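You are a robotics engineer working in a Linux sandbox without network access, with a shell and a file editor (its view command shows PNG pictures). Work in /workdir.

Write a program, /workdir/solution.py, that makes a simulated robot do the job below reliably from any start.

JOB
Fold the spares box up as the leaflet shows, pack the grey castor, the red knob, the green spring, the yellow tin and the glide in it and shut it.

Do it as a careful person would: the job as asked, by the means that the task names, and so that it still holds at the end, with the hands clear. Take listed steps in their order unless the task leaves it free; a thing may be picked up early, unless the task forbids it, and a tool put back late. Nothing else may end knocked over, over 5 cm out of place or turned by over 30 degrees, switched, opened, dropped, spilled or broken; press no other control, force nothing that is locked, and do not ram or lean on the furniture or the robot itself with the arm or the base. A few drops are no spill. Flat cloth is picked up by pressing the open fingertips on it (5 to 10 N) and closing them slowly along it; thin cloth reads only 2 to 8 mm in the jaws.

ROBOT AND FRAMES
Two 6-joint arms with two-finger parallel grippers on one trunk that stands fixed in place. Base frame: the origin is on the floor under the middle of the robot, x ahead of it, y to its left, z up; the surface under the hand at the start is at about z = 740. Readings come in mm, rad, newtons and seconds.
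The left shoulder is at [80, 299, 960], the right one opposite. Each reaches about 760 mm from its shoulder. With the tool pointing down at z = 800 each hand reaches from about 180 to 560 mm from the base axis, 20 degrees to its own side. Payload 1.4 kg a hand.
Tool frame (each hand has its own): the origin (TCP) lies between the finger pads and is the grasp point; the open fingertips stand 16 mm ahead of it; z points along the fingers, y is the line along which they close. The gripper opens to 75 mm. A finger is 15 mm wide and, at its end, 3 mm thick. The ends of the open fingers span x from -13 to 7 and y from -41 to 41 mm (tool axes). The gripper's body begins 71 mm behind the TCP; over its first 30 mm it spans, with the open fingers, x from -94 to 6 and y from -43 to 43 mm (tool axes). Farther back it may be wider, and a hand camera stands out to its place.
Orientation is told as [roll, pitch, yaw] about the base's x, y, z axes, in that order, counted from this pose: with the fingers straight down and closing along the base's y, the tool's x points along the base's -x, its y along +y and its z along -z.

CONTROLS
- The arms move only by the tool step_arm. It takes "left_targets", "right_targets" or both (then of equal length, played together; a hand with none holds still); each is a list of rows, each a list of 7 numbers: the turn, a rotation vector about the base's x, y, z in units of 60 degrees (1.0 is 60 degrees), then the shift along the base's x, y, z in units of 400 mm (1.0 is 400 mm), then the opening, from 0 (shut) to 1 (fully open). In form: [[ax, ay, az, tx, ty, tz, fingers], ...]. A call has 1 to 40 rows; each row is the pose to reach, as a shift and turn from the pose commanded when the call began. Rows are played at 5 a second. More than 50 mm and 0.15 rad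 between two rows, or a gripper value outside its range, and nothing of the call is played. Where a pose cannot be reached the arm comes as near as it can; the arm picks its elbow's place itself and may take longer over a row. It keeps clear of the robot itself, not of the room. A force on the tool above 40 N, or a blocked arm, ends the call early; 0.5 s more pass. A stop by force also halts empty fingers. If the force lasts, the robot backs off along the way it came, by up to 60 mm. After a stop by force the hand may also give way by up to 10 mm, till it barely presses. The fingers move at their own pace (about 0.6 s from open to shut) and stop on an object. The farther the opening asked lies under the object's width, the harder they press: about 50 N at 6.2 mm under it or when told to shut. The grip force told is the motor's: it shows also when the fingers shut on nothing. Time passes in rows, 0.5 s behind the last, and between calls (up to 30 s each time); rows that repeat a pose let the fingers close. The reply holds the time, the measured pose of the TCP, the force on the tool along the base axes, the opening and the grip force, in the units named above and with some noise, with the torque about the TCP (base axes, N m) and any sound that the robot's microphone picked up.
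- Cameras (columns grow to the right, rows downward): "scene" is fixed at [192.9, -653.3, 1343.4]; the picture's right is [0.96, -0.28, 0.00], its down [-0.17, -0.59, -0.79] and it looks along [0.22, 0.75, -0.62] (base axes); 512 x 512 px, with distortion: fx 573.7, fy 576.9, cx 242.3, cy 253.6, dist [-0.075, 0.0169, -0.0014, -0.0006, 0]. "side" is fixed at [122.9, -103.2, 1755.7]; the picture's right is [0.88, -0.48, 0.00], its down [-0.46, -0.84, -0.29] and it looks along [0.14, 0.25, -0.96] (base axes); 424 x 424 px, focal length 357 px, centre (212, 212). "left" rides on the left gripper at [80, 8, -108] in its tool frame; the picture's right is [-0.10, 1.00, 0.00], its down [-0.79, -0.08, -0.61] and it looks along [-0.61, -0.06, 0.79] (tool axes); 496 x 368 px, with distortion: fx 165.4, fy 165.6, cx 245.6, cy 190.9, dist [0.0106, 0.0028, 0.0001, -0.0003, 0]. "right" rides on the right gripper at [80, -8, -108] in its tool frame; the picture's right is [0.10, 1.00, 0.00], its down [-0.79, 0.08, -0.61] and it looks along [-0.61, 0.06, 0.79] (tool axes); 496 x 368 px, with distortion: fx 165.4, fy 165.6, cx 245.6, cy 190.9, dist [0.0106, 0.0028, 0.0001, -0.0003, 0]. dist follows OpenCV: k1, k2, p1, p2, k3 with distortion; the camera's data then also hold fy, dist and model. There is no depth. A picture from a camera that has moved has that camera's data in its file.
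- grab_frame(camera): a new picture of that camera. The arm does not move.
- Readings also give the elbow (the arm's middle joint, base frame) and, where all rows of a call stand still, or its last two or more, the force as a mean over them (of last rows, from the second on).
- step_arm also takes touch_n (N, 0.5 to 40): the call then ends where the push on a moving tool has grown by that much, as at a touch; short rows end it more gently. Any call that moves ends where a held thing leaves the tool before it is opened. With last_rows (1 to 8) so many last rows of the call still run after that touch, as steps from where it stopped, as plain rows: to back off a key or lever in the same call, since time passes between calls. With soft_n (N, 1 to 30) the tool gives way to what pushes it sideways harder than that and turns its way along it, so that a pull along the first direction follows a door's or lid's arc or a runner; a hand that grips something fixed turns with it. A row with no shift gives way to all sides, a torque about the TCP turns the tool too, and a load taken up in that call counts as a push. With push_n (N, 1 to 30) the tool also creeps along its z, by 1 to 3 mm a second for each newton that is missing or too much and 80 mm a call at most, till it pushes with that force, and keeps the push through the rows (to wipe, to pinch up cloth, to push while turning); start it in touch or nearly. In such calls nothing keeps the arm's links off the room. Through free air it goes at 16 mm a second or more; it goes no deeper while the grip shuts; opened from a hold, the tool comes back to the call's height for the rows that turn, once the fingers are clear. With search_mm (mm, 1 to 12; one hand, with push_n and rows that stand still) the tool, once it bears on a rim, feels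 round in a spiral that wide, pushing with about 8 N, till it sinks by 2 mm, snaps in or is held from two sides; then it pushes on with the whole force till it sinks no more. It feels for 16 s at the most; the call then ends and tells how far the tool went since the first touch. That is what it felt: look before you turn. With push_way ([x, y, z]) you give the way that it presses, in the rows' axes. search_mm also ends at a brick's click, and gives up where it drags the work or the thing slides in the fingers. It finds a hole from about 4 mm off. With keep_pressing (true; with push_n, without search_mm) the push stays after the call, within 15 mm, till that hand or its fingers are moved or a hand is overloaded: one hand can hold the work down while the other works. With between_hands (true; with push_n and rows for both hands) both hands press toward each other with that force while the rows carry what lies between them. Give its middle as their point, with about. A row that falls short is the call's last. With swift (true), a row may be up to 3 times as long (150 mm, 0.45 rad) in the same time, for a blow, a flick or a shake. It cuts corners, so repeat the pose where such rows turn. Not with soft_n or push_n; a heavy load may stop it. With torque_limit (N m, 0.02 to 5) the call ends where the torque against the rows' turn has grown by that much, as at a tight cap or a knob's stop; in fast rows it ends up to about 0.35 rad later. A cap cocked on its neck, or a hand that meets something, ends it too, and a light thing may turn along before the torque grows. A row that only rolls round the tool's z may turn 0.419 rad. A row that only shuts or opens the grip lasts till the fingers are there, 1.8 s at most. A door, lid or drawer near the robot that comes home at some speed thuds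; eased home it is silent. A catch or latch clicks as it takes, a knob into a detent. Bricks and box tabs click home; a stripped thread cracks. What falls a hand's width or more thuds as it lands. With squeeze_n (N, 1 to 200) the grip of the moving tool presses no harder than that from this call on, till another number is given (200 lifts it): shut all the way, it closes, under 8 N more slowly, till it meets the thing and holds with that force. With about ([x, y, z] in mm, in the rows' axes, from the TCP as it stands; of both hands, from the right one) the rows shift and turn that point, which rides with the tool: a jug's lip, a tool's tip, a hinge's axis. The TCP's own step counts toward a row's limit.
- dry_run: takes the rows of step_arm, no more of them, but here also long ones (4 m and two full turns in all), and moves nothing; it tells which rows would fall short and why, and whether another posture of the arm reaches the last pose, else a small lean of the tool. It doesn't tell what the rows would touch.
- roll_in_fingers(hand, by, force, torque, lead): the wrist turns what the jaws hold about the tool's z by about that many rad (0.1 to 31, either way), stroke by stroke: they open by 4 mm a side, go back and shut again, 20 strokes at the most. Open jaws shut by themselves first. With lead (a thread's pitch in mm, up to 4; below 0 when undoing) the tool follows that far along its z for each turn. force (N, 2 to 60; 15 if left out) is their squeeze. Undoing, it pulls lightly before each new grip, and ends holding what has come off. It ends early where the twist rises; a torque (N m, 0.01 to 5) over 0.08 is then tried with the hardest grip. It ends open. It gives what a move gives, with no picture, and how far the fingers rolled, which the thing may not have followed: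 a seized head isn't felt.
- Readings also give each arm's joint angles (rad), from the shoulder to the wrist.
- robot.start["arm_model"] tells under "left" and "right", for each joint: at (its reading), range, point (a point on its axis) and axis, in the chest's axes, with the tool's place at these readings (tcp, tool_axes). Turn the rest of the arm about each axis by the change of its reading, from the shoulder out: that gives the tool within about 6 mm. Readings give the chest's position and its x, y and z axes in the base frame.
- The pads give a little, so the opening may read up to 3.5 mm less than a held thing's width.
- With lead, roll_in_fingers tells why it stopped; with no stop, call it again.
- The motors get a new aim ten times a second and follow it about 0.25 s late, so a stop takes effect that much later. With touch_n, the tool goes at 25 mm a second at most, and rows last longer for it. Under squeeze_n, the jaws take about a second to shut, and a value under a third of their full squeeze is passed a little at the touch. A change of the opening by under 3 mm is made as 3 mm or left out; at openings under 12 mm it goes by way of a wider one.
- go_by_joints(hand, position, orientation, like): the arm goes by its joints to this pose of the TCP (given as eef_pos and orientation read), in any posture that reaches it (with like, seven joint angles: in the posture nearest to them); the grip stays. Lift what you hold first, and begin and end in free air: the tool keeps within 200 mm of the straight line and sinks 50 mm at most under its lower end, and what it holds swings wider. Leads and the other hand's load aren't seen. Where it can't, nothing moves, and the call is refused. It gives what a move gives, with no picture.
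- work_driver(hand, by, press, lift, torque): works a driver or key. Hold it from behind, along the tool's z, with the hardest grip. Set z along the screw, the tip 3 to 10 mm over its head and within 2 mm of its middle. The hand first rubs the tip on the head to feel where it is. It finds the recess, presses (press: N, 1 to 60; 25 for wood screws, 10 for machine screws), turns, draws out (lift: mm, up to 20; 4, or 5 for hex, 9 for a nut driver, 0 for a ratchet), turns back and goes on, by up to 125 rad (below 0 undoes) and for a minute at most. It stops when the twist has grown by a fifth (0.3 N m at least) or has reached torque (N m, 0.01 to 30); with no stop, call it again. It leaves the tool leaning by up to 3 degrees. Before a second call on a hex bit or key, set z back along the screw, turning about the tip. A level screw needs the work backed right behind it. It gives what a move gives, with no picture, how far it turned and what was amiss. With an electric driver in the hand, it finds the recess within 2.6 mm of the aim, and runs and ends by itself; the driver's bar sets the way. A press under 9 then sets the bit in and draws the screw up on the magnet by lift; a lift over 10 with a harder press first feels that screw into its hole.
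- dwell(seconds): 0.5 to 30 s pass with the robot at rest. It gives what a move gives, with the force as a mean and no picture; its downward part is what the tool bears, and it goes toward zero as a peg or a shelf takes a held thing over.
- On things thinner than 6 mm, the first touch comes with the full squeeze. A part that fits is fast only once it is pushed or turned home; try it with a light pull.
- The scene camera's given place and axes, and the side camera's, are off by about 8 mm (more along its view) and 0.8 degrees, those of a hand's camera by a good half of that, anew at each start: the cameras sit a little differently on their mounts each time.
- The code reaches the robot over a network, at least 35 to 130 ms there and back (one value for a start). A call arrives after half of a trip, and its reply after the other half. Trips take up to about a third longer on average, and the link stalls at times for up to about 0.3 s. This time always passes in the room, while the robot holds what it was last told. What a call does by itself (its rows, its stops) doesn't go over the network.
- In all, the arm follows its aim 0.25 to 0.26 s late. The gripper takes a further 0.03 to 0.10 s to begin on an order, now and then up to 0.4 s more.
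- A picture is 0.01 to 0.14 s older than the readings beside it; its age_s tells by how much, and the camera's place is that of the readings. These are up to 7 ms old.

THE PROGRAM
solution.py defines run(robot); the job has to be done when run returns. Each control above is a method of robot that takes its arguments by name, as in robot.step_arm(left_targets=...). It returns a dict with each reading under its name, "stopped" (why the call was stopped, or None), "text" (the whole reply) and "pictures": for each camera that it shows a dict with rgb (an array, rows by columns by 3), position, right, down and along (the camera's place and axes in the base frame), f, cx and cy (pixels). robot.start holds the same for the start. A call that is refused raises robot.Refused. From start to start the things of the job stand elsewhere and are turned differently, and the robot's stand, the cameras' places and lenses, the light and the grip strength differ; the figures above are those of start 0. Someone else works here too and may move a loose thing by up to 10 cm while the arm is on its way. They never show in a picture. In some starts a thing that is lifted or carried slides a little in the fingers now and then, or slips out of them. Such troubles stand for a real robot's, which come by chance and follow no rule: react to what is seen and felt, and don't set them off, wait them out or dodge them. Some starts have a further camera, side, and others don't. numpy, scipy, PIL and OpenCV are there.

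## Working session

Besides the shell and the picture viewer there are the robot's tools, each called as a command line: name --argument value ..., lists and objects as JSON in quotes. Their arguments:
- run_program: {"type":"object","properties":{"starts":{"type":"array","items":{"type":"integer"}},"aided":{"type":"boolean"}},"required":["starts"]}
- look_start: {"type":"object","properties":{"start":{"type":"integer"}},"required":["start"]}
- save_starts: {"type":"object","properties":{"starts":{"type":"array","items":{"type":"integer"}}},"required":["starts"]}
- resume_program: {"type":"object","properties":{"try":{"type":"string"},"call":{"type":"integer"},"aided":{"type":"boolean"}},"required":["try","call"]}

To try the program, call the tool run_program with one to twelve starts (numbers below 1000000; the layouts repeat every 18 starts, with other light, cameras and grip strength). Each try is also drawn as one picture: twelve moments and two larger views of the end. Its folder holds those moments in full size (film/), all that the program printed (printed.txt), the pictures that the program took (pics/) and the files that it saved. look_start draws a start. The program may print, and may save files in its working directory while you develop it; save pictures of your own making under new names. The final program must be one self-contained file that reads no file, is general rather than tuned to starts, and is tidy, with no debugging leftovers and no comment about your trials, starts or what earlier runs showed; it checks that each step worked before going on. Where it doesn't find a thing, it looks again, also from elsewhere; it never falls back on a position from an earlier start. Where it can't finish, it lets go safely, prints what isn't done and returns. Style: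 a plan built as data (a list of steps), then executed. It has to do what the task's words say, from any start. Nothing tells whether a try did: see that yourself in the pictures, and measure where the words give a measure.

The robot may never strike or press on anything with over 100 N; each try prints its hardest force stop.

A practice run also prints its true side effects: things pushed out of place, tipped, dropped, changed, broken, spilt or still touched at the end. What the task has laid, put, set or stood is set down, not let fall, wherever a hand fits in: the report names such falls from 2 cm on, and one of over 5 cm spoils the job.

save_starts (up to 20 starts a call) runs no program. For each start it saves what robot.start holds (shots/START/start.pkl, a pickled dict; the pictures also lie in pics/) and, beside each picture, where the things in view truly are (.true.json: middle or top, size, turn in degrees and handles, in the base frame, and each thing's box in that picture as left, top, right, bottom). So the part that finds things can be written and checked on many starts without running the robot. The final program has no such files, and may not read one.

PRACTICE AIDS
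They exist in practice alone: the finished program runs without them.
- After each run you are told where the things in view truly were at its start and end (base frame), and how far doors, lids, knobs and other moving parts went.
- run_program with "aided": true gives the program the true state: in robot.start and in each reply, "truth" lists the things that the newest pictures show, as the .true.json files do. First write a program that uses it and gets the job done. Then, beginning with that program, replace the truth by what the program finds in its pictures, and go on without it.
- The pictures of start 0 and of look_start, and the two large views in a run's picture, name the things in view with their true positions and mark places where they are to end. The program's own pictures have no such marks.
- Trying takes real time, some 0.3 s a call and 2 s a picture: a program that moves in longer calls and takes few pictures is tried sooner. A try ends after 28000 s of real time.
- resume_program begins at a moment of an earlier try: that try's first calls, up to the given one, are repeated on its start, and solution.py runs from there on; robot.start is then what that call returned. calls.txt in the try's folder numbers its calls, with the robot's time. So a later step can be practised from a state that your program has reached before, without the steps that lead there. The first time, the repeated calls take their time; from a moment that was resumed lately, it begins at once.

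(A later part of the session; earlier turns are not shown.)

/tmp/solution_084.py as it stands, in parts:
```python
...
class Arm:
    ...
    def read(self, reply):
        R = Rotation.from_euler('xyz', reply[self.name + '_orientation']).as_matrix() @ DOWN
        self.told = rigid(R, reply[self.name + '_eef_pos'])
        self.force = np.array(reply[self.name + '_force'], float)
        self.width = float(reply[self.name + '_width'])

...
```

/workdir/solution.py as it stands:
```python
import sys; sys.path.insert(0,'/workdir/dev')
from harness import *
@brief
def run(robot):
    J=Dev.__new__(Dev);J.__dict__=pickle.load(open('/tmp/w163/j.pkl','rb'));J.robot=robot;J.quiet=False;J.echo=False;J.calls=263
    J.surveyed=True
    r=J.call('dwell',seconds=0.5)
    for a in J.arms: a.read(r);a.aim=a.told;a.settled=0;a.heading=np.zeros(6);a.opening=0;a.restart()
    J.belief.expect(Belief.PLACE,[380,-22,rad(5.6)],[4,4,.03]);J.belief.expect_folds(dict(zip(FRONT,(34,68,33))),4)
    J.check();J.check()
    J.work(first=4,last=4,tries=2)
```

```bash
cd /workdir; cp solution.py /tmp/stub163.py; cp /tmp/solution_084.py solution.py; cat runs/085_start163/log.txt | cut -c1-260 | tail -120
```

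```text
264   view left 172 [-80  80 206] 0 0.9s
266   settle left [-2  0 -2] 0.013
267   view right 111 [-80   0 206] 0 0.7s
269   settle right [-1 -1  2] 0.010
269   fit True [266, 269] 0.95 d [-0.7  0.1  0.2]
269 B 379 -22 5.8 Lbe=88 Lfe=87 Lside=88 Rbe=87 Rfe=85 Rside=86 front=30 inner=34 top=64
270 T 380 -22 6.0 front=41 inner=67 Lbe=88 Lfe=88 Lside=88 Rbe=88 Rfe=81 top=31
270   view right 110 [-80   0 206] 0 0.7s
272   settle right [1 0 0] 0.002
273   view left 172 [  0 320 206] 0 1.0s
275   settle left [0 0 1] 0.003
275   fit True [272, 275] 0.95 d [ 0.1 -0.2 -0. ]
275 B 379 -22 5.7 Lbe=88 Lfe=87 Lside=88 Rbe=87 Rfe=85 Rside=86 front=30 inner=36 top=65
276 T 380 -22 6.0 Lbe=88 Rbe=88 top=31
276 ===== 4 raise the front and roll the inner wall in till its tabs click t=713 real=0
276 room 1 379,-22,6:1.2 0s
276 choose rolling_front 1.22 right [0. 1. 0.] [  0.  55.  45.   0. -28.] 0.3s
278   settle left [ 1  0 -1] 0.001
278   fit True [278] 0.84 d [-0.1  0.1  0. ]
279 hold [-5 57  8] plan [ 0 55  6] w0.0 [  0   0 -11] F [  2  -5 -16] 
282   settle right [1 0 0] 0.003
282   fit True [282] 0.88 d [-0.4  3.1 -0.3]
285 *over [ -1 -81  42] plan [  0 -81  41] w52.6 [ 0 11  0] F [-3  6 -1] 380 -22 6.0 tilt 3 back=4 front=91 inner=67 Lbe=88 Lfe=98 Lside=88 Rbe=88 Rfe=94 Rside=82 top=31
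288 *sunk [ -5 -61  26] plan [  0 -60  39] w52.0 [ 0  0 -7] F [ 3  2 -1] 380 -22 6.0 front=86 inner=81 Lbe=88 Lfe=89 Lside=88 Rbe=88 Rfe=89 top=33
292 *sunk [ -4 -62  21] plan [  0 -61   6] w45.5 [ 0  0 -8] F [  1  -3 -15] 380 -22 6.0 front=88 inner=120 Lbe=88 Lfe=89 Lside=88 Rbe=88 Rfe=89
293 !! stopped in row 5 (right hand): the force on the tool passed its limit at 40 N (the reading ('right', array([ 1,  0, -1]), [0.55, 0.89, 0.0, 1.46, 0.87, 1.58, 0.44])
293 TROUBLE a move was cut short: stopped in row 5 (right hand): the force on the  ['build_front:95', 'roll_front:327', 'sink:311', 'play:80']
300   view left 178 [-80  80 136] 0 1.1s
302   settle left [-5  5 -6] 0.033
303   view right 109 [-80   0 136] 45 0.6s
305   settle right [-1  0 -2] 0.015
305   fit True [302, 305] 0.94 d [3.3 3.9 1. ]
305 B 382 -15 6.4 Lbe=88 Lfe=87 Lside=89 Rbe=88 Rfe=85 Rside=88 front=43 inner=31 top=63
306 T 382 -15 6.0 front=52 inner=70 Lbe=88 Lfe=88 Lside=88 Rbe=88 Rfe=84 Rside=85 top=18
306 room 1 382,-15,6:1.9 0s
306 choose rolling_front 1.87 right [0. 1. 8.] [  0.  55. -90.   0. -28.] 0.3s
306 route left None 0.4s
309   settle left [-1 -1 -1] 0.002
309   fit True [309] 0.81 d [ 0.  -0.2  0. ]
310 hold [-6 61  7] plan [ 0 55  6] w0.0 [  0   0 -11] F [  3  -3 -18] 
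313   settle right [ 0 -1  0] 0.006
313   fit True [313] 0.83 d [-1.3  5.2 -0.3]
314 !! None ['left hand out of reach, approached as far as the arm can: row 15 (row 15: the arm would meet the other arm; short by 8.0 mm and 0.035 rad)']
315 !! stopped in row 3 (right hand): the held thing left the tool; the commanded pose is now the ('left', array([1, 0, 1]), [0.61, 0.62, 0.0, 1.96, 0.26, 1.21, -0.76]) ('right', array([1, 0, 1]), [0.43, 0.61, 0.0, 1.8, 0.52, 1.28, 0.35])
318 *over [ -2 -87  38] plan [  0 -81  40] w53.5 [ 0 11  0] F [0 9 0] 380 -12 6.0 tilt 1 front=79 inner=96 Lbe=88 Lfe=88 Lside=87 Rbe=88 Rfe=88 Rside=84 top=7
319 !! stopped in row 6 (right hand): the held thing left the tool; the commanded pose is now the ('left', array([1, 1, 1]), [0.61, 0.62, 0.0, 1.96, 0.27, 1.23, -0.76]) ('right', array([ 0, -1,  0]), [0.48, 0.64, 0.0, 1.75, 0.57, 1.38, 0.38])
322 *sunk [ -4 -60  29] plan [  0 -61  40] w51.8 [ 0  1 -7] F [ 2  3 -2] 379 -12 6.0 front=83 inner=90 Lbe=88 Lfe=89 Lside=87 Rbe=88 Rfe=88 Rside=84 top=23
326 *sunk [ -4 -61  27] plan [  0 -61   7] w48.2 [ 1  0 -8] F [  1   0 -19] 379 -12 6.0 front=84 inner=113 Lbe=88 Lfe=89 Lside=87 Rbe=88 Rfe=89 Rside=84 top=1
327 !! stopped in row 5 (right hand): the held thing left the tool; the commanded pose is now the ('left', array([0, 0, 0]), [0.61, 0.62, 0.0, 1.96, 0.26, 1.23, -0.76]) ('right', array([1, 1, 0]), [0.58, 0.79, 0.0, 1.62, 0.67, 1.61, 0.46])
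330 *sunk [ -4 -63   5] plan [  0 -61   7] w38.9 [  1   0 -12] F [  2   1 -15] 379 -12 6.0 front=87 inner=117 Lbe=88 Lfe=89 Lside=88 Rbe=88 Rfe=89 Rside=88 top=18
333 *rolled [ -5 -66   4] plan [  0 -75  16] w37.4 [0 0 0] F [-6 -8  6] 379 -14 6.0 front=87 inner=126 Lbe=88 Lfe=89 Lside=88 Rbe=88 Rfe=89 Rside=88 top=9
339 *eased [ -4 -66   5] plan [  0 -75   8] w38.5 [  0   0 -11] F [  0  -1 -12] 379 -14 6.0 front=86 inner=118 Lbe=88 Lfe=89 Lside=89 Rbe=88 Rfe=89 Rside=89 top=19
342 choose holding 0.0 right [  0. -71.  90.   0.   0.] None 0.0s
345   settle right [71 21 24] 0.487
345   fit False [345] 0.07 d [0. 0. 0.]
345 TROUBLE the box is not where it was ['build_front:97', 'press_top:356', 'begin:99', 'look:146']
352   view right 101 [-80  80 136] 45 0.7s
354   settle right [-35 -11 -13] 0.244
355   view left 182 [-80  80 136] 0 1.2s
357   settle left [-2  4 -3] 0.021
357   fit True [354, 357] 0.69 d [-104.9 -121.4    4.9]
357 B 276 -131 11.0 Lbe=88 Lfe=87 Lside=89 Rbe=88 Rfe=85 Rside=85 front=8 inner=65 top=56
358 T 279 -133 12.0 inner=81 Lbe=87 Lfe=88 lid=4 Rbe=87 Rwing=1 Rside=84 top=18
358 FAILED
366 END t=880 real=295 cpu=19 279 -133 12.0 front=52 inner=81 Lfe=88 Lside=87 Rfe=84 Rwing=1 Rside=84 top=18
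```

```bash
cd /workdir; cat src/f_fold* | sed -n 1,420p
```

```text
from e_move import *
# ---------------------------------------------------------------- folding

FLAT = panel_frames({})
AT_FRONT = (*FRONT, *FRONT_EARS, 'left tab', 'right tab', 'base')
OVERLAP = 12  # by which the fingertips reach past the edge of a panel that they push


def free_edge(name):
    """The middle of a panel's free edge, along its crease, and the offsets from it at which to work."""
    corners = apply(inverse(crease_frame(name)), vec(*PANELS[name].corners.T, 0))
    ends = corners[corners[:, 0] > PANELS[name].width - 0.5, 1]
    return ends.mean(), np.linspace(-1, 1, 5) * (np.ptp(ends) / 2 - 12)


def outward(angle):
    """Direction of a panel that is folded by this angle, and the normal of its outer face."""
    c, s = np.cos(rad(angle)), np.sin(rad(angle))
    return vec(c, 0, s), vec(s, 0, -c)


def overhang(R):
    """By how many degrees the fingers lean over an edge that they push towards -x."""
    return np.degrees(np.arctan((stands_out(R, [-1, 0, 0], 25) - stands_out(R, [-1, 0, 0], 5)) / 21))


class Folder(Mover):
    """The strokes that fold the card."""

    def hinge(self, name):
        return self.belief.box() @ FLAT[name] @ crease_frame(name)

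    def cracking(self, name):
        """One open finger pins the card beside a crease; the other grips the flap's edge and tips it up."""
        width, (middle, spots) = PANELS[name].width, free_edge(name)
        span, lying = OPEN - 5, self.lying()

        def moves(arm, options):
            along, flip, lean, most = options.T
            F = self.hinge(name)

            def move(tilt, opening, height=0, down=0, inward=0, lift=0, **more):
                at = vec(np.where(lean * flip < 0, 5, -7) * (lean != 0), -flip * opening / 2, TIP[2])
                R = spin(1, -rad(tilt)) @ spin(0, rad(lean)) @ hand(-90 * flip)
                return Move(F @ place(R, vec(width - span, along, HALF + height), at), opening,
                            times(F[:3, :3], vec(-inward, 0, -down)), F[:3, 1] * -lift * opening, at,
                            touches=lying, **more)

            press = arm.firmest(move(0, OPEN).pose, move(0, OPEN).at)
            cost = abs(along - middle) / 100 + abs(lean) / 20 + (19 - press) / 3 + (47 - most) / 25
            tips = [move(most * u, span, 0, press - k, 4 + 4 * k, 4 * k, grip=22)
                    for u, k in zip(np.linspace(0.06, 1, 10), np.minimum(1, np.arange(1, 11) / 4))]
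            return [move(-3, OPEN, 50, cost=cost), move(-3, OPEN, 14, step=12), move(-3, OPEN, 0, step=3),
                    move(-3, OPEN, 0, 8, lift=-3), move(-3, OPEN, 0, press, lift=-3),
                    move(-3, span, 0, press, 4, -3, grip=22, pause=5), *tips,
                    move(most, OPEN, 0, press - 4), move(0, OPEN), move(0, OPEN, 60)]

        if name == 'inner':
            return Stroke(grid(range(-24, 25, 12), (-1, 1), range(-24, 25, 8), [47]), moves)
        return Stroke(grid(middle + spots, (-1, 1), range(-24, 25, 8), (27, 37, 47)), moves)

    def crack(self, name):
        arm, moves, _ = self.begin(self.cracking(name))
        for retry in range(3):
            outwards = rigid(p=2.5 * retry * self.hinge(name)[:3, 0])
            *land, press, grip = [replace(move, pose=outwards @ move.pose, torque=move.torque * (1 + 2 * retry))
                                  for move in moves[1:6]]
            self.follow(arm, land)
            self.play()
            self.note('touch', arm)
            relief = np.clip(arm.force[2] - 12, 0, 7) * UP  # a stiff posture presses harder than it is asked to
            self.follow(arm, [replace(move, force=move.force + relief) for move in (press, grip)])
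            self.play(squeeze_n=12)
            self.note('gripped', arm)
            if arm.width > 53 or retry == 2:
                break
            self.follow(arm, [replace(press, force=press.force + relief, pause=2), land[1]])
        self.follow(arm, [*[replace(move, force=move.force + relief) for move in moves[6:-2]], moves[-2]])
        self.play()
        self.follow(arm, moves[-1:])
        self.play(squeeze_n=UNLIMITED)
        self.end(None)

    def pushing(self, root, name, folds, R, along, yields, overlap, share=0.85):
        """The shut fingers bear on a panel's edge or outer face while the crease `yields` gives way."""
        F, frames = self.hinge(root), panel_frames(self.belief.folds() | folds)
        to_root = inverse(frames[PANELS[root].parent] @ crease_frame(root))
        panel, crease = (to_root @ frames[n] @ crease_frame(n) for n in (name, yields))
        angle = (np.degrees(np.arctan2(panel[2, 0], panel[0, 0])) + 90) % 360 - 90
        edge = apply(panel, [PANELS[name].width, 0, -HALF])
        way, normal = outward(np.maximum(angle, 90 + np.degrees(np.arcsin(R[..., 0, 2]))))
        depth = min(overlap, edge[2] + 1) if angle < 90 else overlap
        tip = edge - depth * way + stands_out(R, -normal)[..., None] * normal + vec(0, along, 0)
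        lever = edge - overlap * outward(angle)[0] * (angle > 85) - crease[:3, 3]
        slope = (np.degrees(np.arctan2(lever[2], lever[0])) + 90) % 360 - 90
        radial, across = outward(slope)
        need = share * crease_moment(yields, folds[yields] + 3, self.belief.folds()[yields]) / np.linalg.norm(lever)
        slant = np.clip(90 + overhang(R) - slope - 22, 0, 62)
        force = -need * (across + np.tan(rad(slant))[..., None] * radial)
        return Move(F @ place(R, tip), 0, times(F[:3, :3], force), folds=folds, touches=(name,), step=12)

    def folding_over(self, name, angle):
        """A raised flap is pushed over until it nearly lies on its neighbour, so that it springs back upright."""
        middle, spots = free_edge(name)

        def moves(arm, options):
            along, R = options.T[0], hand(*options.T[1:])
            rest, away = max(self.belief.folds()[name], 6), self.hinge(name)[:3, 0]
            path = [self.pushing(name, name, {name: a}, R, along, name, OVERLAP) for a in np.linspace(rest, angle, 9)]
            cost = (abs(along - middle) / 150 + (np.maximum(overhang(R) + 12, 0) / 16) ** 2
                    + np.hypot(*options.T[2:]) / 80)
            return [clear(path[0], 9 * away + 65 * UP, cost=cost), clear(path[0], 9 * away + 8 * UP, step=20),
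                    clear(path[0], 9 * away, step=4), *path]

        options = grid(middle + spots, range(-90, 91, 30), (-24, -12, 0, 12), (-20, 0, 20))
        return Stroke(options[overhang(hand(*options.T[1:])) < 24], moves)

    def drive(self, arm, holder, path, angles, lead=15):
        """Push along a path of moves no faster than the card follows; returns the angle that was reached."""
        tips, forces = np.array([apply(move.pose, move.at) for move in path]), np.array([move.force for move in path])
        sizes = np.linalg.norm(forces, axis=1)
        reached, goal, share, stuck, pull = angles[0], 0, 1.0, 0, np.zeros(3)
        self.follow(arm, [replace(path[0], force=forces[0] / 2, step=3, pause=1)], holder)
        for tried in range(int(np.ptp(angles) / 8) + 6):
            self.play()
            here = apply(arm.pose(), arm.at)
            now = np.argmin(np.linalg.norm(tips - here, axis=1) + 99 * (abs(angles - reached) > 60))
            gained, reached, stray = angles[now] - reached, angles[now], here - tips[now]
            self.note(f'   {reached:.0f} s{share:.1f} {np.round(apply(inverse(self.belief.box()), tips[now]))}', arm)
            stuck = (stuck + 1) * (gained < 2 and tried > 0)
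            if reached > angles[-1] - 2 or stuck > 3:
                break
            if tried:
                more = np.interp(gained / lead, [0.1, 0.6, 1, 1.5, 2.5], [0.3, 0, 0, -0.3, -0.55])
                share = np.clip(share + more, 0.4, 2.2)
            if 60 < reached < 100 and gained > lead / 2:
                share = min(share, 0.8)
            if reached > 80:
                pull = capped(pull - 0.5 * arm.force_for(stray), 3.5)
            else:
                pull = min(share - 1, 1) * 2.5 * UP * (share > 1)
            goal, soon = max(goal, np.argmin(abs(angles - reached - lead))), min(now + 4, len(path) - 1)
            ahead = tips[goal] + stray * np.interp(reached, [65, 90], [0.8, 0]) - here
            force, soft = share * sizes[goal] / sizes[soon] * forces[soon] + pull, arm.softness(arm.plan, arm.at)
            scale = min(1, 26 / np.linalg.norm(force + np.linalg.solve(soft, ahead)),
                        90 / np.linalg.norm(ahead + soft @ force))
            pose = place(path[goal].pose[:3, :3], here + scale * ahead, arm.at)
            self.follow(arm, [replace(path[goal], pose=pose, force=scale * force, step=8)], holder)
        self.play()
        self.note('*driven', arm)
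        return reached

    def holding_for(self, name):
        """Where to hold the card while this flap is folded over."""
        def beside(work):
            return apply(crease_frame(name), [-90, work[0], 0])[:2]

        if name.endswith('side'):
            return self.holding(np.array([-55, -25, 5]) * PANELS[name].way[0], (-62, -30, 0, 30, 62), beside)
        if name == 'flap':
            return self.holding((-60, -30, 0, 30, 60), (160, 175, 190), beside)
        return self.holding(np.array([-60, -30, 0]) * PANELS[name].way[0], (142, 170, 200, 230, 260), beside)

    def slip_under(self, arm, move, away):
        """Feel for the table beside a flap's edge and skim over it to this move; returns how much higher that is."""
        self.follow(arm, [replace(clear(move, 7 * away), force=-3 * UP, step=4, pause=1)])
        self.play()
        self.note('landed', arm)
        skim = (1.5 - arm.lag()[2]) * UP
        self.follow(arm, [clear(move, 7 * away + skim), replace(clear(move, skim), force=-3.5 * away, step=3, pause=1)])
        self.play()
        self.note('#skimmed', arm)
        return max(skim[2], 0)

    def fold_over(self, name, angle):
        arm, moves, holder = self.begin(self.folding_over(name, angle), self.holding_for(name))
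        local, away = inverse(self.hinge(name)) @ moves[0].pose, self.hinge(name)[:3, 0]
        rest = max(self.belief.folds()[name], 6)

        def at(a, overlap=OVERLAP + 4 * (rest > 40), share=1.0):
            share *= np.interp(a, [50, 100, 130, 145], [1, 0.55, 0.55, 1 if name in SIDES else 0.55])
            return self.pushing(name, name, {name: a}, local[:3, :3], apply(local, TIP)[1], name, overlap, share)

        self.follow(arm, moves[:3], holder)
        if rest < 30:
            low, width = max(rest - 6, 6), PANELS[name].width
            overlap = width * np.sin(rad(low)) + 1
            angles = np.arange(low + np.degrees(self.slip_under(arm, at(low, overlap), away) / width), 70, 1.0)
            reached = self.drive(arm, holder, [at(a, overlap) for a in angles], angles)
            rest = max(rest, rest_after(reached))
            self.follow(arm, [at((rest + reached) / 2, overlap, 0.3), clear(at(rest, overlap), 7 * away),
                              clear(at(rest), 7 * away, step=4)], holder)
        angles = np.arange(rest, angle + 1, 1.0)
        reached = self.drive(arm, holder, [at(a) for a in angles], angles)
        back = np.linspace(reached, rest_after(reached) - 8, 4)[1:]
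        easing = [at(a, share=u) for a, u in zip(back, (0.4, 0.15, 0))]
        self.follow(arm, [*easing, clear(at(back[-1]), 8 * away + 45 * UP)], holder)
        self.play()
        self.end(holder)
        self.belief.expect_folds({name: rest_after(reached + 2)}, 6)

    def turning_ear(self, name, angle):
        """The ear is pinched from above and rolled round its upright crease, nearly on to the side wall."""
        side = PANELS[name].parent
        s, t = PANELS[side].way[0], PANELS[name].way[1]
        wall = {side: min(self.belief.folds()[side], 86)}  # if it leans in, its ear draws it back

        def moves(arm, options):
            depth, flip, tilt, lean = options.T
            box, rest, back = self.belief.box(), self.belief.folds()[name], rest_after(angle)

            def move(a, opening=3, height=0, load=0.0, **more):
                yaw = rad(90 * t + s * t * a)
                point = vec(96.6 * s + 41 * np.cos(yaw), 73.3 * t + 41 * np.sin(yaw), WALL - depth + height)
                force = load / 2 / 41 * s * t * vec(-np.sin(yaw), np.cos(yaw), 0)
                return Move(box @ place(spin(2, yaw) @ hand(flip, tilt, lean), point), opening, box[:3, :3] @ force,
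                            load / 2 * s * t * UP, folds=wall | {name: a}, touches=(name,), grip=3 * (opening == 3),
                            **more)

            cost = (20 - depth) / 30 + abs(tilt) / 100 + abs(lean) / 20
            return [move(rest, 40, 50, cost=cost), move(rest, 36, step=12), move(rest, pause=4),
                    *[move(a, load=crease_moment(name, a, rest)) for a in np.linspace(rest, angle, 9)[1:]],
                    move(angle, load=crease_moment(name, angle, rest), pause=6),
                    move((angle + back) / 2, load=60), move(back), move(back, 22, pause=2), move(back, 22, 50)]

        return Stroke(grid((14, 20), (0, 180), (-24, -12, 0, 12), (-9, 0, 9)), moves)

    def holding_anywhere(self):
        return self.holding((-50, 0, 50), (-165, -105, -40, 0, 40, 105, 165), lambda work: (0, 0))

    def turn_ear(self, name, angle):
        arm, moves, holder = self.begin(self.turning_ear(name, angle), self.holding_anywhere())
        for part in (moves[:3], moves[3:-4]):
            self.follow(arm, part)
            self.play()
            self.note('ear', arm)
            if arm.width < 1.0:
                raise Trouble(f'the {name} is not in the fingers')
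        behind = np.degrees(rotvec(arm.plan[:3, :3] @ arm.pose()[:3, :3].T)[2]) * np.sign(moves[-5].torque[2])
        self.follow(arm, moves[-4:])
        self.play()
        self.end(holder, 7)
        self.belief.expect_folds({name: rest_after(angle - 2 - max(behind, 0))}, 3)

    def straddle(self, options, inner, opening, height, down=0, outside=3, **more):
        """One finger outside the standing front wall and the other on the inner wall, which is folded this far."""
        along, flip, lean = options.T
        R = spin(0, rad(lean)) @ hand(90 * flip)
        pose = self.hinge('front') @ place(R, vec(outside - opening / 2, along, height + stands_out(R, -UP, 4)))
        return Move(pose, opening, -down * UP, folds=dict(zip(FRONT, (90, 90, inner))), touches=AT_FRONT, step=12,
                    **more)

    def rolling_front(self):
        """One finger raises the front and rolls the inner wall over; then both squeeze the double wall at its foot."""
        span = 52

        def moves(arm, options):
            along, flip, lean = options.T
            away, R = self.hinge('front')[:3, 0], spin(0, rad(lean)) @ hand(90 * flip)
            front, top, inner = rest = [max(self.belief.folds()[name], 0) for name in FRONT]
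            straddle, cost = functools.partial(self.straddle, options), abs(along) / 100 + abs(lean) / 25

            def lift(angles, yields='front', overlap=16, share=0.85):
                move = self.pushing('front', 'inner', dict(zip(FRONT, angles)), R, along, yields, overlap, share)
                return replace(move, pose=rigid(p=away * span / 2) @ move.pose, opening=span, touches=AT_FRONT,
                               at=vec(0, flip * span / 2, TIP[2]), step=16)

            def prop(angle, opening=OPEN):
                move = self.pushing('front', 'front', {'front': angle}, spin(1, rad(25)) @ R, along, 'front', 14)
                return replace(move, pose=move.pose @ shift(0, flip * opening / 2, 0), opening=opening,
                               touches=AT_FRONT, at=vec(0, -flip * opening / 2, TIP[2]))

            squeeze = [straddle(70, 28, 8), straddle(80, 19, 10), straddle(90, 10, 14, grip=10, pause=4),
                       straddle(90, 26, 8, pause=2), straddle(90, 26, 85)]
            if self.rolled():
                return [straddle(90, 40, 100, outside=12, cost=cost), straddle(90, 40, 30, outside=12), *squeeze]
            roll = [straddle(25, span, 38, 7, outside=10, pause=1), straddle(35, 44, 27, 6), straddle(50, 39, 17, 7),
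                    straddle(60, 37, 5, 8, pause=1), *squeeze]
            if top + inner > 85:  # a push on the inner wall would fold it against the ears, so the front is pushed
                return [clear(prop(front), 16 * away + 70 * UP, cost=cost), clear(prop(front), 16 * away),
                        *map(prop, np.linspace(front, 90, 7)), replace(prop(90, span), pause=2), *roll]
            first = lift(rest)
            path = [clear(first, 12 * away + 70 * UP, cost=cost), clear(first, 12 * away + 8 * UP, step=20),
                    clear(first, 12 * away, step=4), replace(first, step=4)]
            if front < 15:
                front, low = 22, lift((22, top, inner), overlap=8)
                path += [*[lift((a, top + 7, inner + 6), overlap=8) for a in (8, 18, 30, 42, 54)],
                         lift((36, top + 3, inner + 3), overlap=8, share=0.3), clear(low, 5 * away),
                         clear(lift((22, top, inner)), 5 * away, step=4)]
            return [*path, *[lift((a, top + 7, inner + 6)) for a in np.linspace(front + 8, 90, 6)],
                    *[lift((90, a, max(15, inner)), 'top') for a in (30, 45, 60) if a > top + 7],
                    straddle(0, span, 62, 4, outside=10, pause=1), *roll]

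        return Stroke(grid((-20, 0, 20), (-1, 1), range(-24, 25, 8)), moves)

    def rolled(self):
        folds = self.belief.folds()
        return folds['front'] > 75 and folds['top'] + folds['inner'] > 150

    def holding_base(self):
        """A hold on the base that stays well clear of the back ears, which a touch would leave standing out."""
        return self.holding((-50, -25, 0, 25, 50), (35, 55), lambda work: (0, 0), folds=dict.fromkeys(BACK_EARS, 108))

    def sink(self, arm, holder, above, move):
        """Go down to a pose against the spring of the card, in line; if stuck, try again from above and harder."""
        pull = np.zeros(3)
        for harder in (0, 4, 8):
            pull = capped(pull + 0.6 * arm.force_for(arm.lag() * [1, 1, 0]) * [1, 1, 0], 6)
            self.follow(arm, [replace(above, force=above.force + pull),
                              replace(move, force=move.force + pull - harder * UP)], holder)
            self.play()
            self.note('*sunk', arm)
            if arm.lag()[2] > -8:
                return
        raise Trouble('the fingers do not get down beside the front wall')

    def roll_front(self):
        rolled = self.rolled()
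        arm, moves, holder = self.begin(self.rolling_front(), self.holding_base())
        self.follow(arm, moves[:2 if rolled else -9], holder)
        self.play()
        self.note('*over', arm)
        if not rolled:
            self.sink(arm, holder, *moves[-10:-8])
            self.follow(arm, moves[-8:-6], holder)
            self.play()
            self.sink(arm, holder, *moves[-7:-5])
        self.follow(arm, moves[-5:-3], holder)
        for height in (0, 3, 3, 7):
            if caught := self.squeeze_front(arm, replace(moves[-3], pose=shift(0, 0, height) @ moves[-3].pose)):
                break
            self.follow(arm, [replace(moves[-4], pause=2), clear(moves[-4], 14 * UP, pause=2)])
        self.follow(arm, moves[-2:-1], holder)
        self.play()
        self.follow(arm, moves[-1:], holder)
        self.play(squeeze_n=UNLIMITED)
        self.end(holder)
        self.belief.expect_folds(dict.fromkeys(FRONT, 90), 2)
        return caught

    def squeeze_front(self, arm, move):
        """Squeeze the double wall, pull it down and ease off; it widens if its tabs have found their slots."""
        self.follow(arm, [move])
        self.play(squeeze_n=UNLIMITED)
        self.note('*rolled', arm)
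        tight = arm.width
        arm.go(shift(0, 0, -8) @ arm.plan, -11 * UP)
        for squeeze in (12, 7, 4, 2):
            arm.wait(2)
            self.play(squeeze_n=squeeze)
        self.note('*eased', arm)
        return self.clicks > 0 or 0.35 < arm.width - tight < 3

    def press_top(self, x, y):
        """Press on the box from above at this place."""
        arm, moves, _ = self.begin(self.holding([x], [y], None, on_wall=True))
        self.follow(arm, moves)
        arm.wait(3)
        self.play()
        self.note('*pressed', arm)
        arm.rise(40)
        self.play()
        self.end(None)
```

View /workdir/runs/085_start163/film.png

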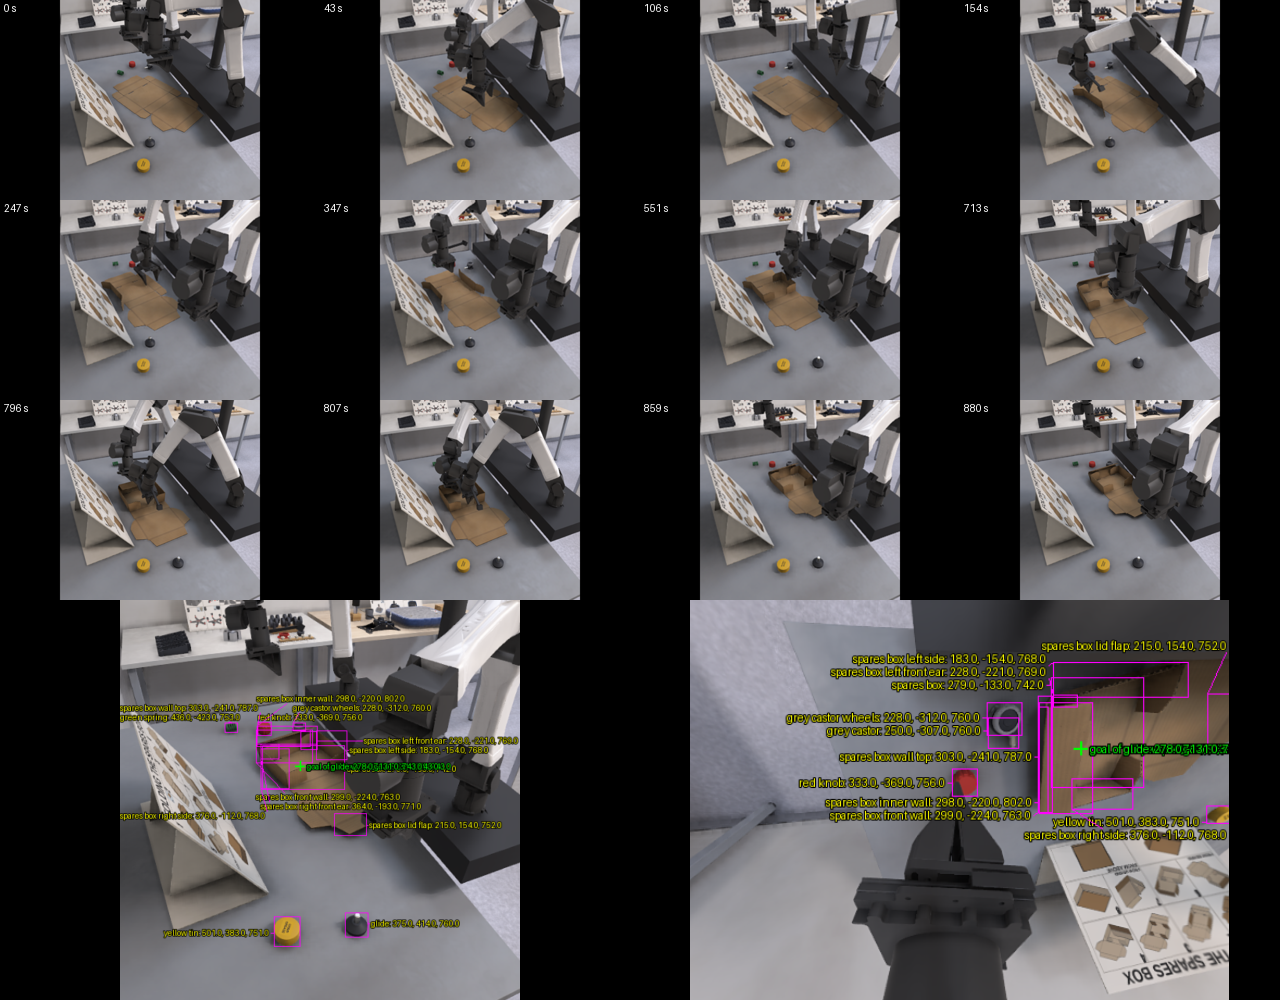

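```bash
cd /workdir; cp -r src /tmp/src_085_unused; cp /tmp/src_084/*.py src/ 2>/dev/null; cmp solution.py /tmp/solution_084.py && echo "same as 084"; ls runs/084_start162; for f in runs/084_start162/solution.py; do [ -f $f ] && cmp $f solution.py && echo "same as the file that ran"; done
python3 -c "import ast;ast.parse(open('solution.py').read());print('parses')"; wc -l solution.py; awk 'length>120' solution.py | wc -l
grep -n "^import\|^from" solution.py
echo "--- suspicious"; grep -n -i "open(\|pickle\|truth\|\.note(\|/tmp\|/workdir\|np\.load\|imwrite\|imread\|start [0-9]\|trial\|debug\|TODO" solution.py
echo "--- prints"; grep -n "print(" solution.py
echo "--- printed in last batch"; for d in runs/084_start*; do echo "$d: $(cat $d/printed.txt | tr '\n' '|' | cut -c1-300)"; done
```

```text
same as 084
calls.txt
film
film.png
pics
printed.txt
solution.py
same as the file that ran
parses
2634 solution.py
0
6:import contextlib
7:import copy
8:import functools
9:import itertools
10:import re
11:from dataclasses import dataclass, field, replace
13:import cv2
14:import numpy as np
15:from scipy.sparse.csgraph import dijkstra
16:from scipy.spatial.transform import Rotation
--- suspicious
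--- prints
2390:        print(f'{what}: {trouble}')
2482:            print('The front wall stays rolled in, but its tabs were not heard to click.')
2620:            print(f'{step.what}: {trouble}')
2632:            print('Not done: ' + '; '.join(step.what for step in PLAN[number:]))
--- printed in last batch
runs/084_start162: fold the side walls up: a move was cut short: stopped in row 9 (left hand): the force on the tool passed its limit at 40 N (the readings are from after the stop); the commanded pose is now the measured one|
runs/084_start163: Not done: raise the front and roll the inner wall in till its tabs click; fold the wings up; fold the flap up; raise the back wall; pack the grey castor; pack the red knob; pack the green spring; pack the yellow tin; pack the glide; shut the lid|
runs/084_start164: turn the four ears in: the right back ear is not in the fingers|turn the four ears in: the box is not where it was|
runs/084_start165: 
runs/084_start166: fold the side walls up: a move was cut short: stopped in row 10 (right hand): the force on the tool passed its limit at 40 N (the readings are from after the stop); the commanded pose is now the measured one|fold the wings up: a move was cut short: stopped in row 4 (left hand): the force on the tool
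runs/084_start168: 
runs/084_start169: 
runs/084_start172: fold the side walls up: a move was cut short: stopped in row 9 (right hand): the force on the tool passed its limit at 40 N (the readings are from after the stop); the commanded pose is now the measured one|fold the wings up: a move was cut short: stopped in row 5 (left hand): the force on the tool 
runs/084_start174: 
runs/084_start176: 
runs/084_start177: fold the wings up: a move was cut short: stopped in row 10 (left hand): the force on the tool passed its limit at 40 N (the readings are from after the stop); the commanded pose is now the measured one|
runs/084_start179: fold the side walls up: a move was cut short: stopped in row 2 (left hand): the arm was blocked (hand on something outside); the commanded pose is now the measured one|
```

```bash
cd /workdir; sed -n 1,30p solution.py; echo ...; tail -110 solution.py
```

```text
"""Folds the spares box as its leaflet shows, packs the five spares and shuts it.

Lengths are mm, forces N, angles of creases degrees. The box frame has its origin on the table
under the middle of the base, x towards a side wall and y towards the lid.
"""
import contextlib
import copy
import functools
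import itertools
import re
from dataclasses import dataclass, field, replace

import cv2
import numpy as np
from scipy.sparse.csgraph import dijkstra
from scipy.spatial.transform import Rotation

TABLE = 740.0
UP = np.array([0.0, 0.0, 1.0])
rad = np.radians


class Trouble(Exception):
    """A step did not go as planned."""


class NoRoom(Trouble):
    """No way was found for the hands to do something."""


...
        if self.angle('back') + self.angle('lid') < 160:
            self.make_room(Job.lid_work, 3.5)
            self.shut_lid()
            self.check()
        if self.angle('back') + self.angle('lid') > 160:
            self.press_top(0, -45)
            self.check()
        return self.angle('back') + self.angle('lid') > 174

    def let_go(self):
        """Set down what is carried, take the hands off the work and draw them back."""
        for arm in self.arms:
            arm.rows = []
        for arm in self.arms:
            if arm.load and arm.width > 4:
                with despite('putting back'):
                    self.travel(arm, shift(0, 0, 60) @ arm.load.pose).go(arm.load.pose, step=8).wait(2)
                    self.play()
            arm.load, arm.bulk = None, 0.0
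            arm.go(arm.pose()).wait(3, min(arm.width + 20, OPEN) if arm.width > 1 else 0)
        with despite('opening the hands'):
            self.play(squeeze_n=UNLIMITED)
        for arm in 2 * sorted(self.arms, key=lambda arm: -arm.plan[2, 3]):
            with despite('backing off'):
                self.back_off(arm)
        for arm in 2 * sorted(self.arms, key=lambda arm: arm.side * arm.plan[1, 3]):
            with despite('drawing back'):
                self.park(arm)

    def back_off(self, arm):
        """A short move, upwards if it can, that gains most room from the work and the other arm."""
        ways = grid((-30, 0, 30), (-30, 0, 30), (0, 20, 45))
        q = arm.joints(rigid(p=ways * np.linspace(0.25, 1, 4)[:, None, None]) @ arm.plan)
        room = np.array([self.clearances(arm, each, arm.width) for each in q])
        cost = np.exp(-np.clip(room, -4, 3)).sum((0, 2)) + np.linalg.norm(ways - 20 * UP, axis=1) / 200
        arm.go(rigid(p=ways[cost.argmin()]) @ arm.plan, step=10)
        self.play()

    def recover(self):
        """After a trouble: hands off, and a fresh look at the box and the spares."""
        for arm in self.arms:
            if gap(arm.plan, arm.home)[0] > 25:
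                arm.mishaps.append(arm.q)
        self.let_go()
        if self.surveyed:
            self.belief.loosen(6)
            self.check()
        if self.handled:
            self.find_again()

    def find_again(self):
        """Look for the spare that was last handled or missed; the walls may hide one that was let go in the box."""
        spare, lenses = self.spares[self.handled], self.views(self.FIRST_VIEWS)
        if not self.fit(lenses):
            self.check()
        before, boxed = spare.pose, self.in_box(self.handled)
        if self.seek([self.handled], lenses) and not boxed:
            raise Trouble(f'the {self.handled} is not found')
        if boxed and gap(before, spare.pose)[0] < 20:
            spare.pose = before
        self.handled = None


@dataclass
class Step:
    what: str
    action: callable
    arguments: tuple = ()
    tries: int = 5


PLAN = [Step('find the blank and the spares', Job.find_things),
        Step('fold the side walls up', Job.stand_up, (SIDES, 152, 84), 12),
        Step('lift the edge of the front', Job.loosen_front),
        Step('turn the four ears in', Job.turn_ears_in, (EARS,), 14),
        Step('raise the front and roll the inner wall in till its tabs click', Job.build_front, tries=9),
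        Step('fold the wings up', Job.stand_up, (WINGS, 168, 87), 12),
        Step('fold the flap up', Job.stand_up, (('flap',), 108, 48), 7),
        Step('raise the back wall', Job.stand_back, tries=10),
        Step('pack the grey castor', Job.put_in, ('grey castor',), 7),
        Step('pack the red knob', Job.put_in, ('red knob',), 7),
        Step('pack the green spring', Job.put_in, ('green spring',), 7),
        Step('pack the yellow tin', Job.put_in, ('yellow tin',), 7),
        Step('pack the glide', Job.put_in, ('glide',), 7),
        Step('shut the lid', Job.close_up)]


def perform(job, step):
    """Work at a step until its goal is met; says whether it was."""
    job.leeway = 0
    for _ in range(step.tries):
        try:
            if step.action(job, *step.arguments):
                return True
        except Exception as trouble:
            print(f'{step.what}: {trouble}')
            if isinstance(trouble, NoRoom):
                job.leeway = min(job.leeway + 2, 6)
            with despite('looking again'):
                job.recover()
    return False


def run(robot):
    job = Job(robot)
    for number, step in enumerate(PLAN):
        if not perform(job, step):
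            print('Not done: ' + '; '.join(step.what for step in PLAN[number:]))
            break
    job.let_go()
```

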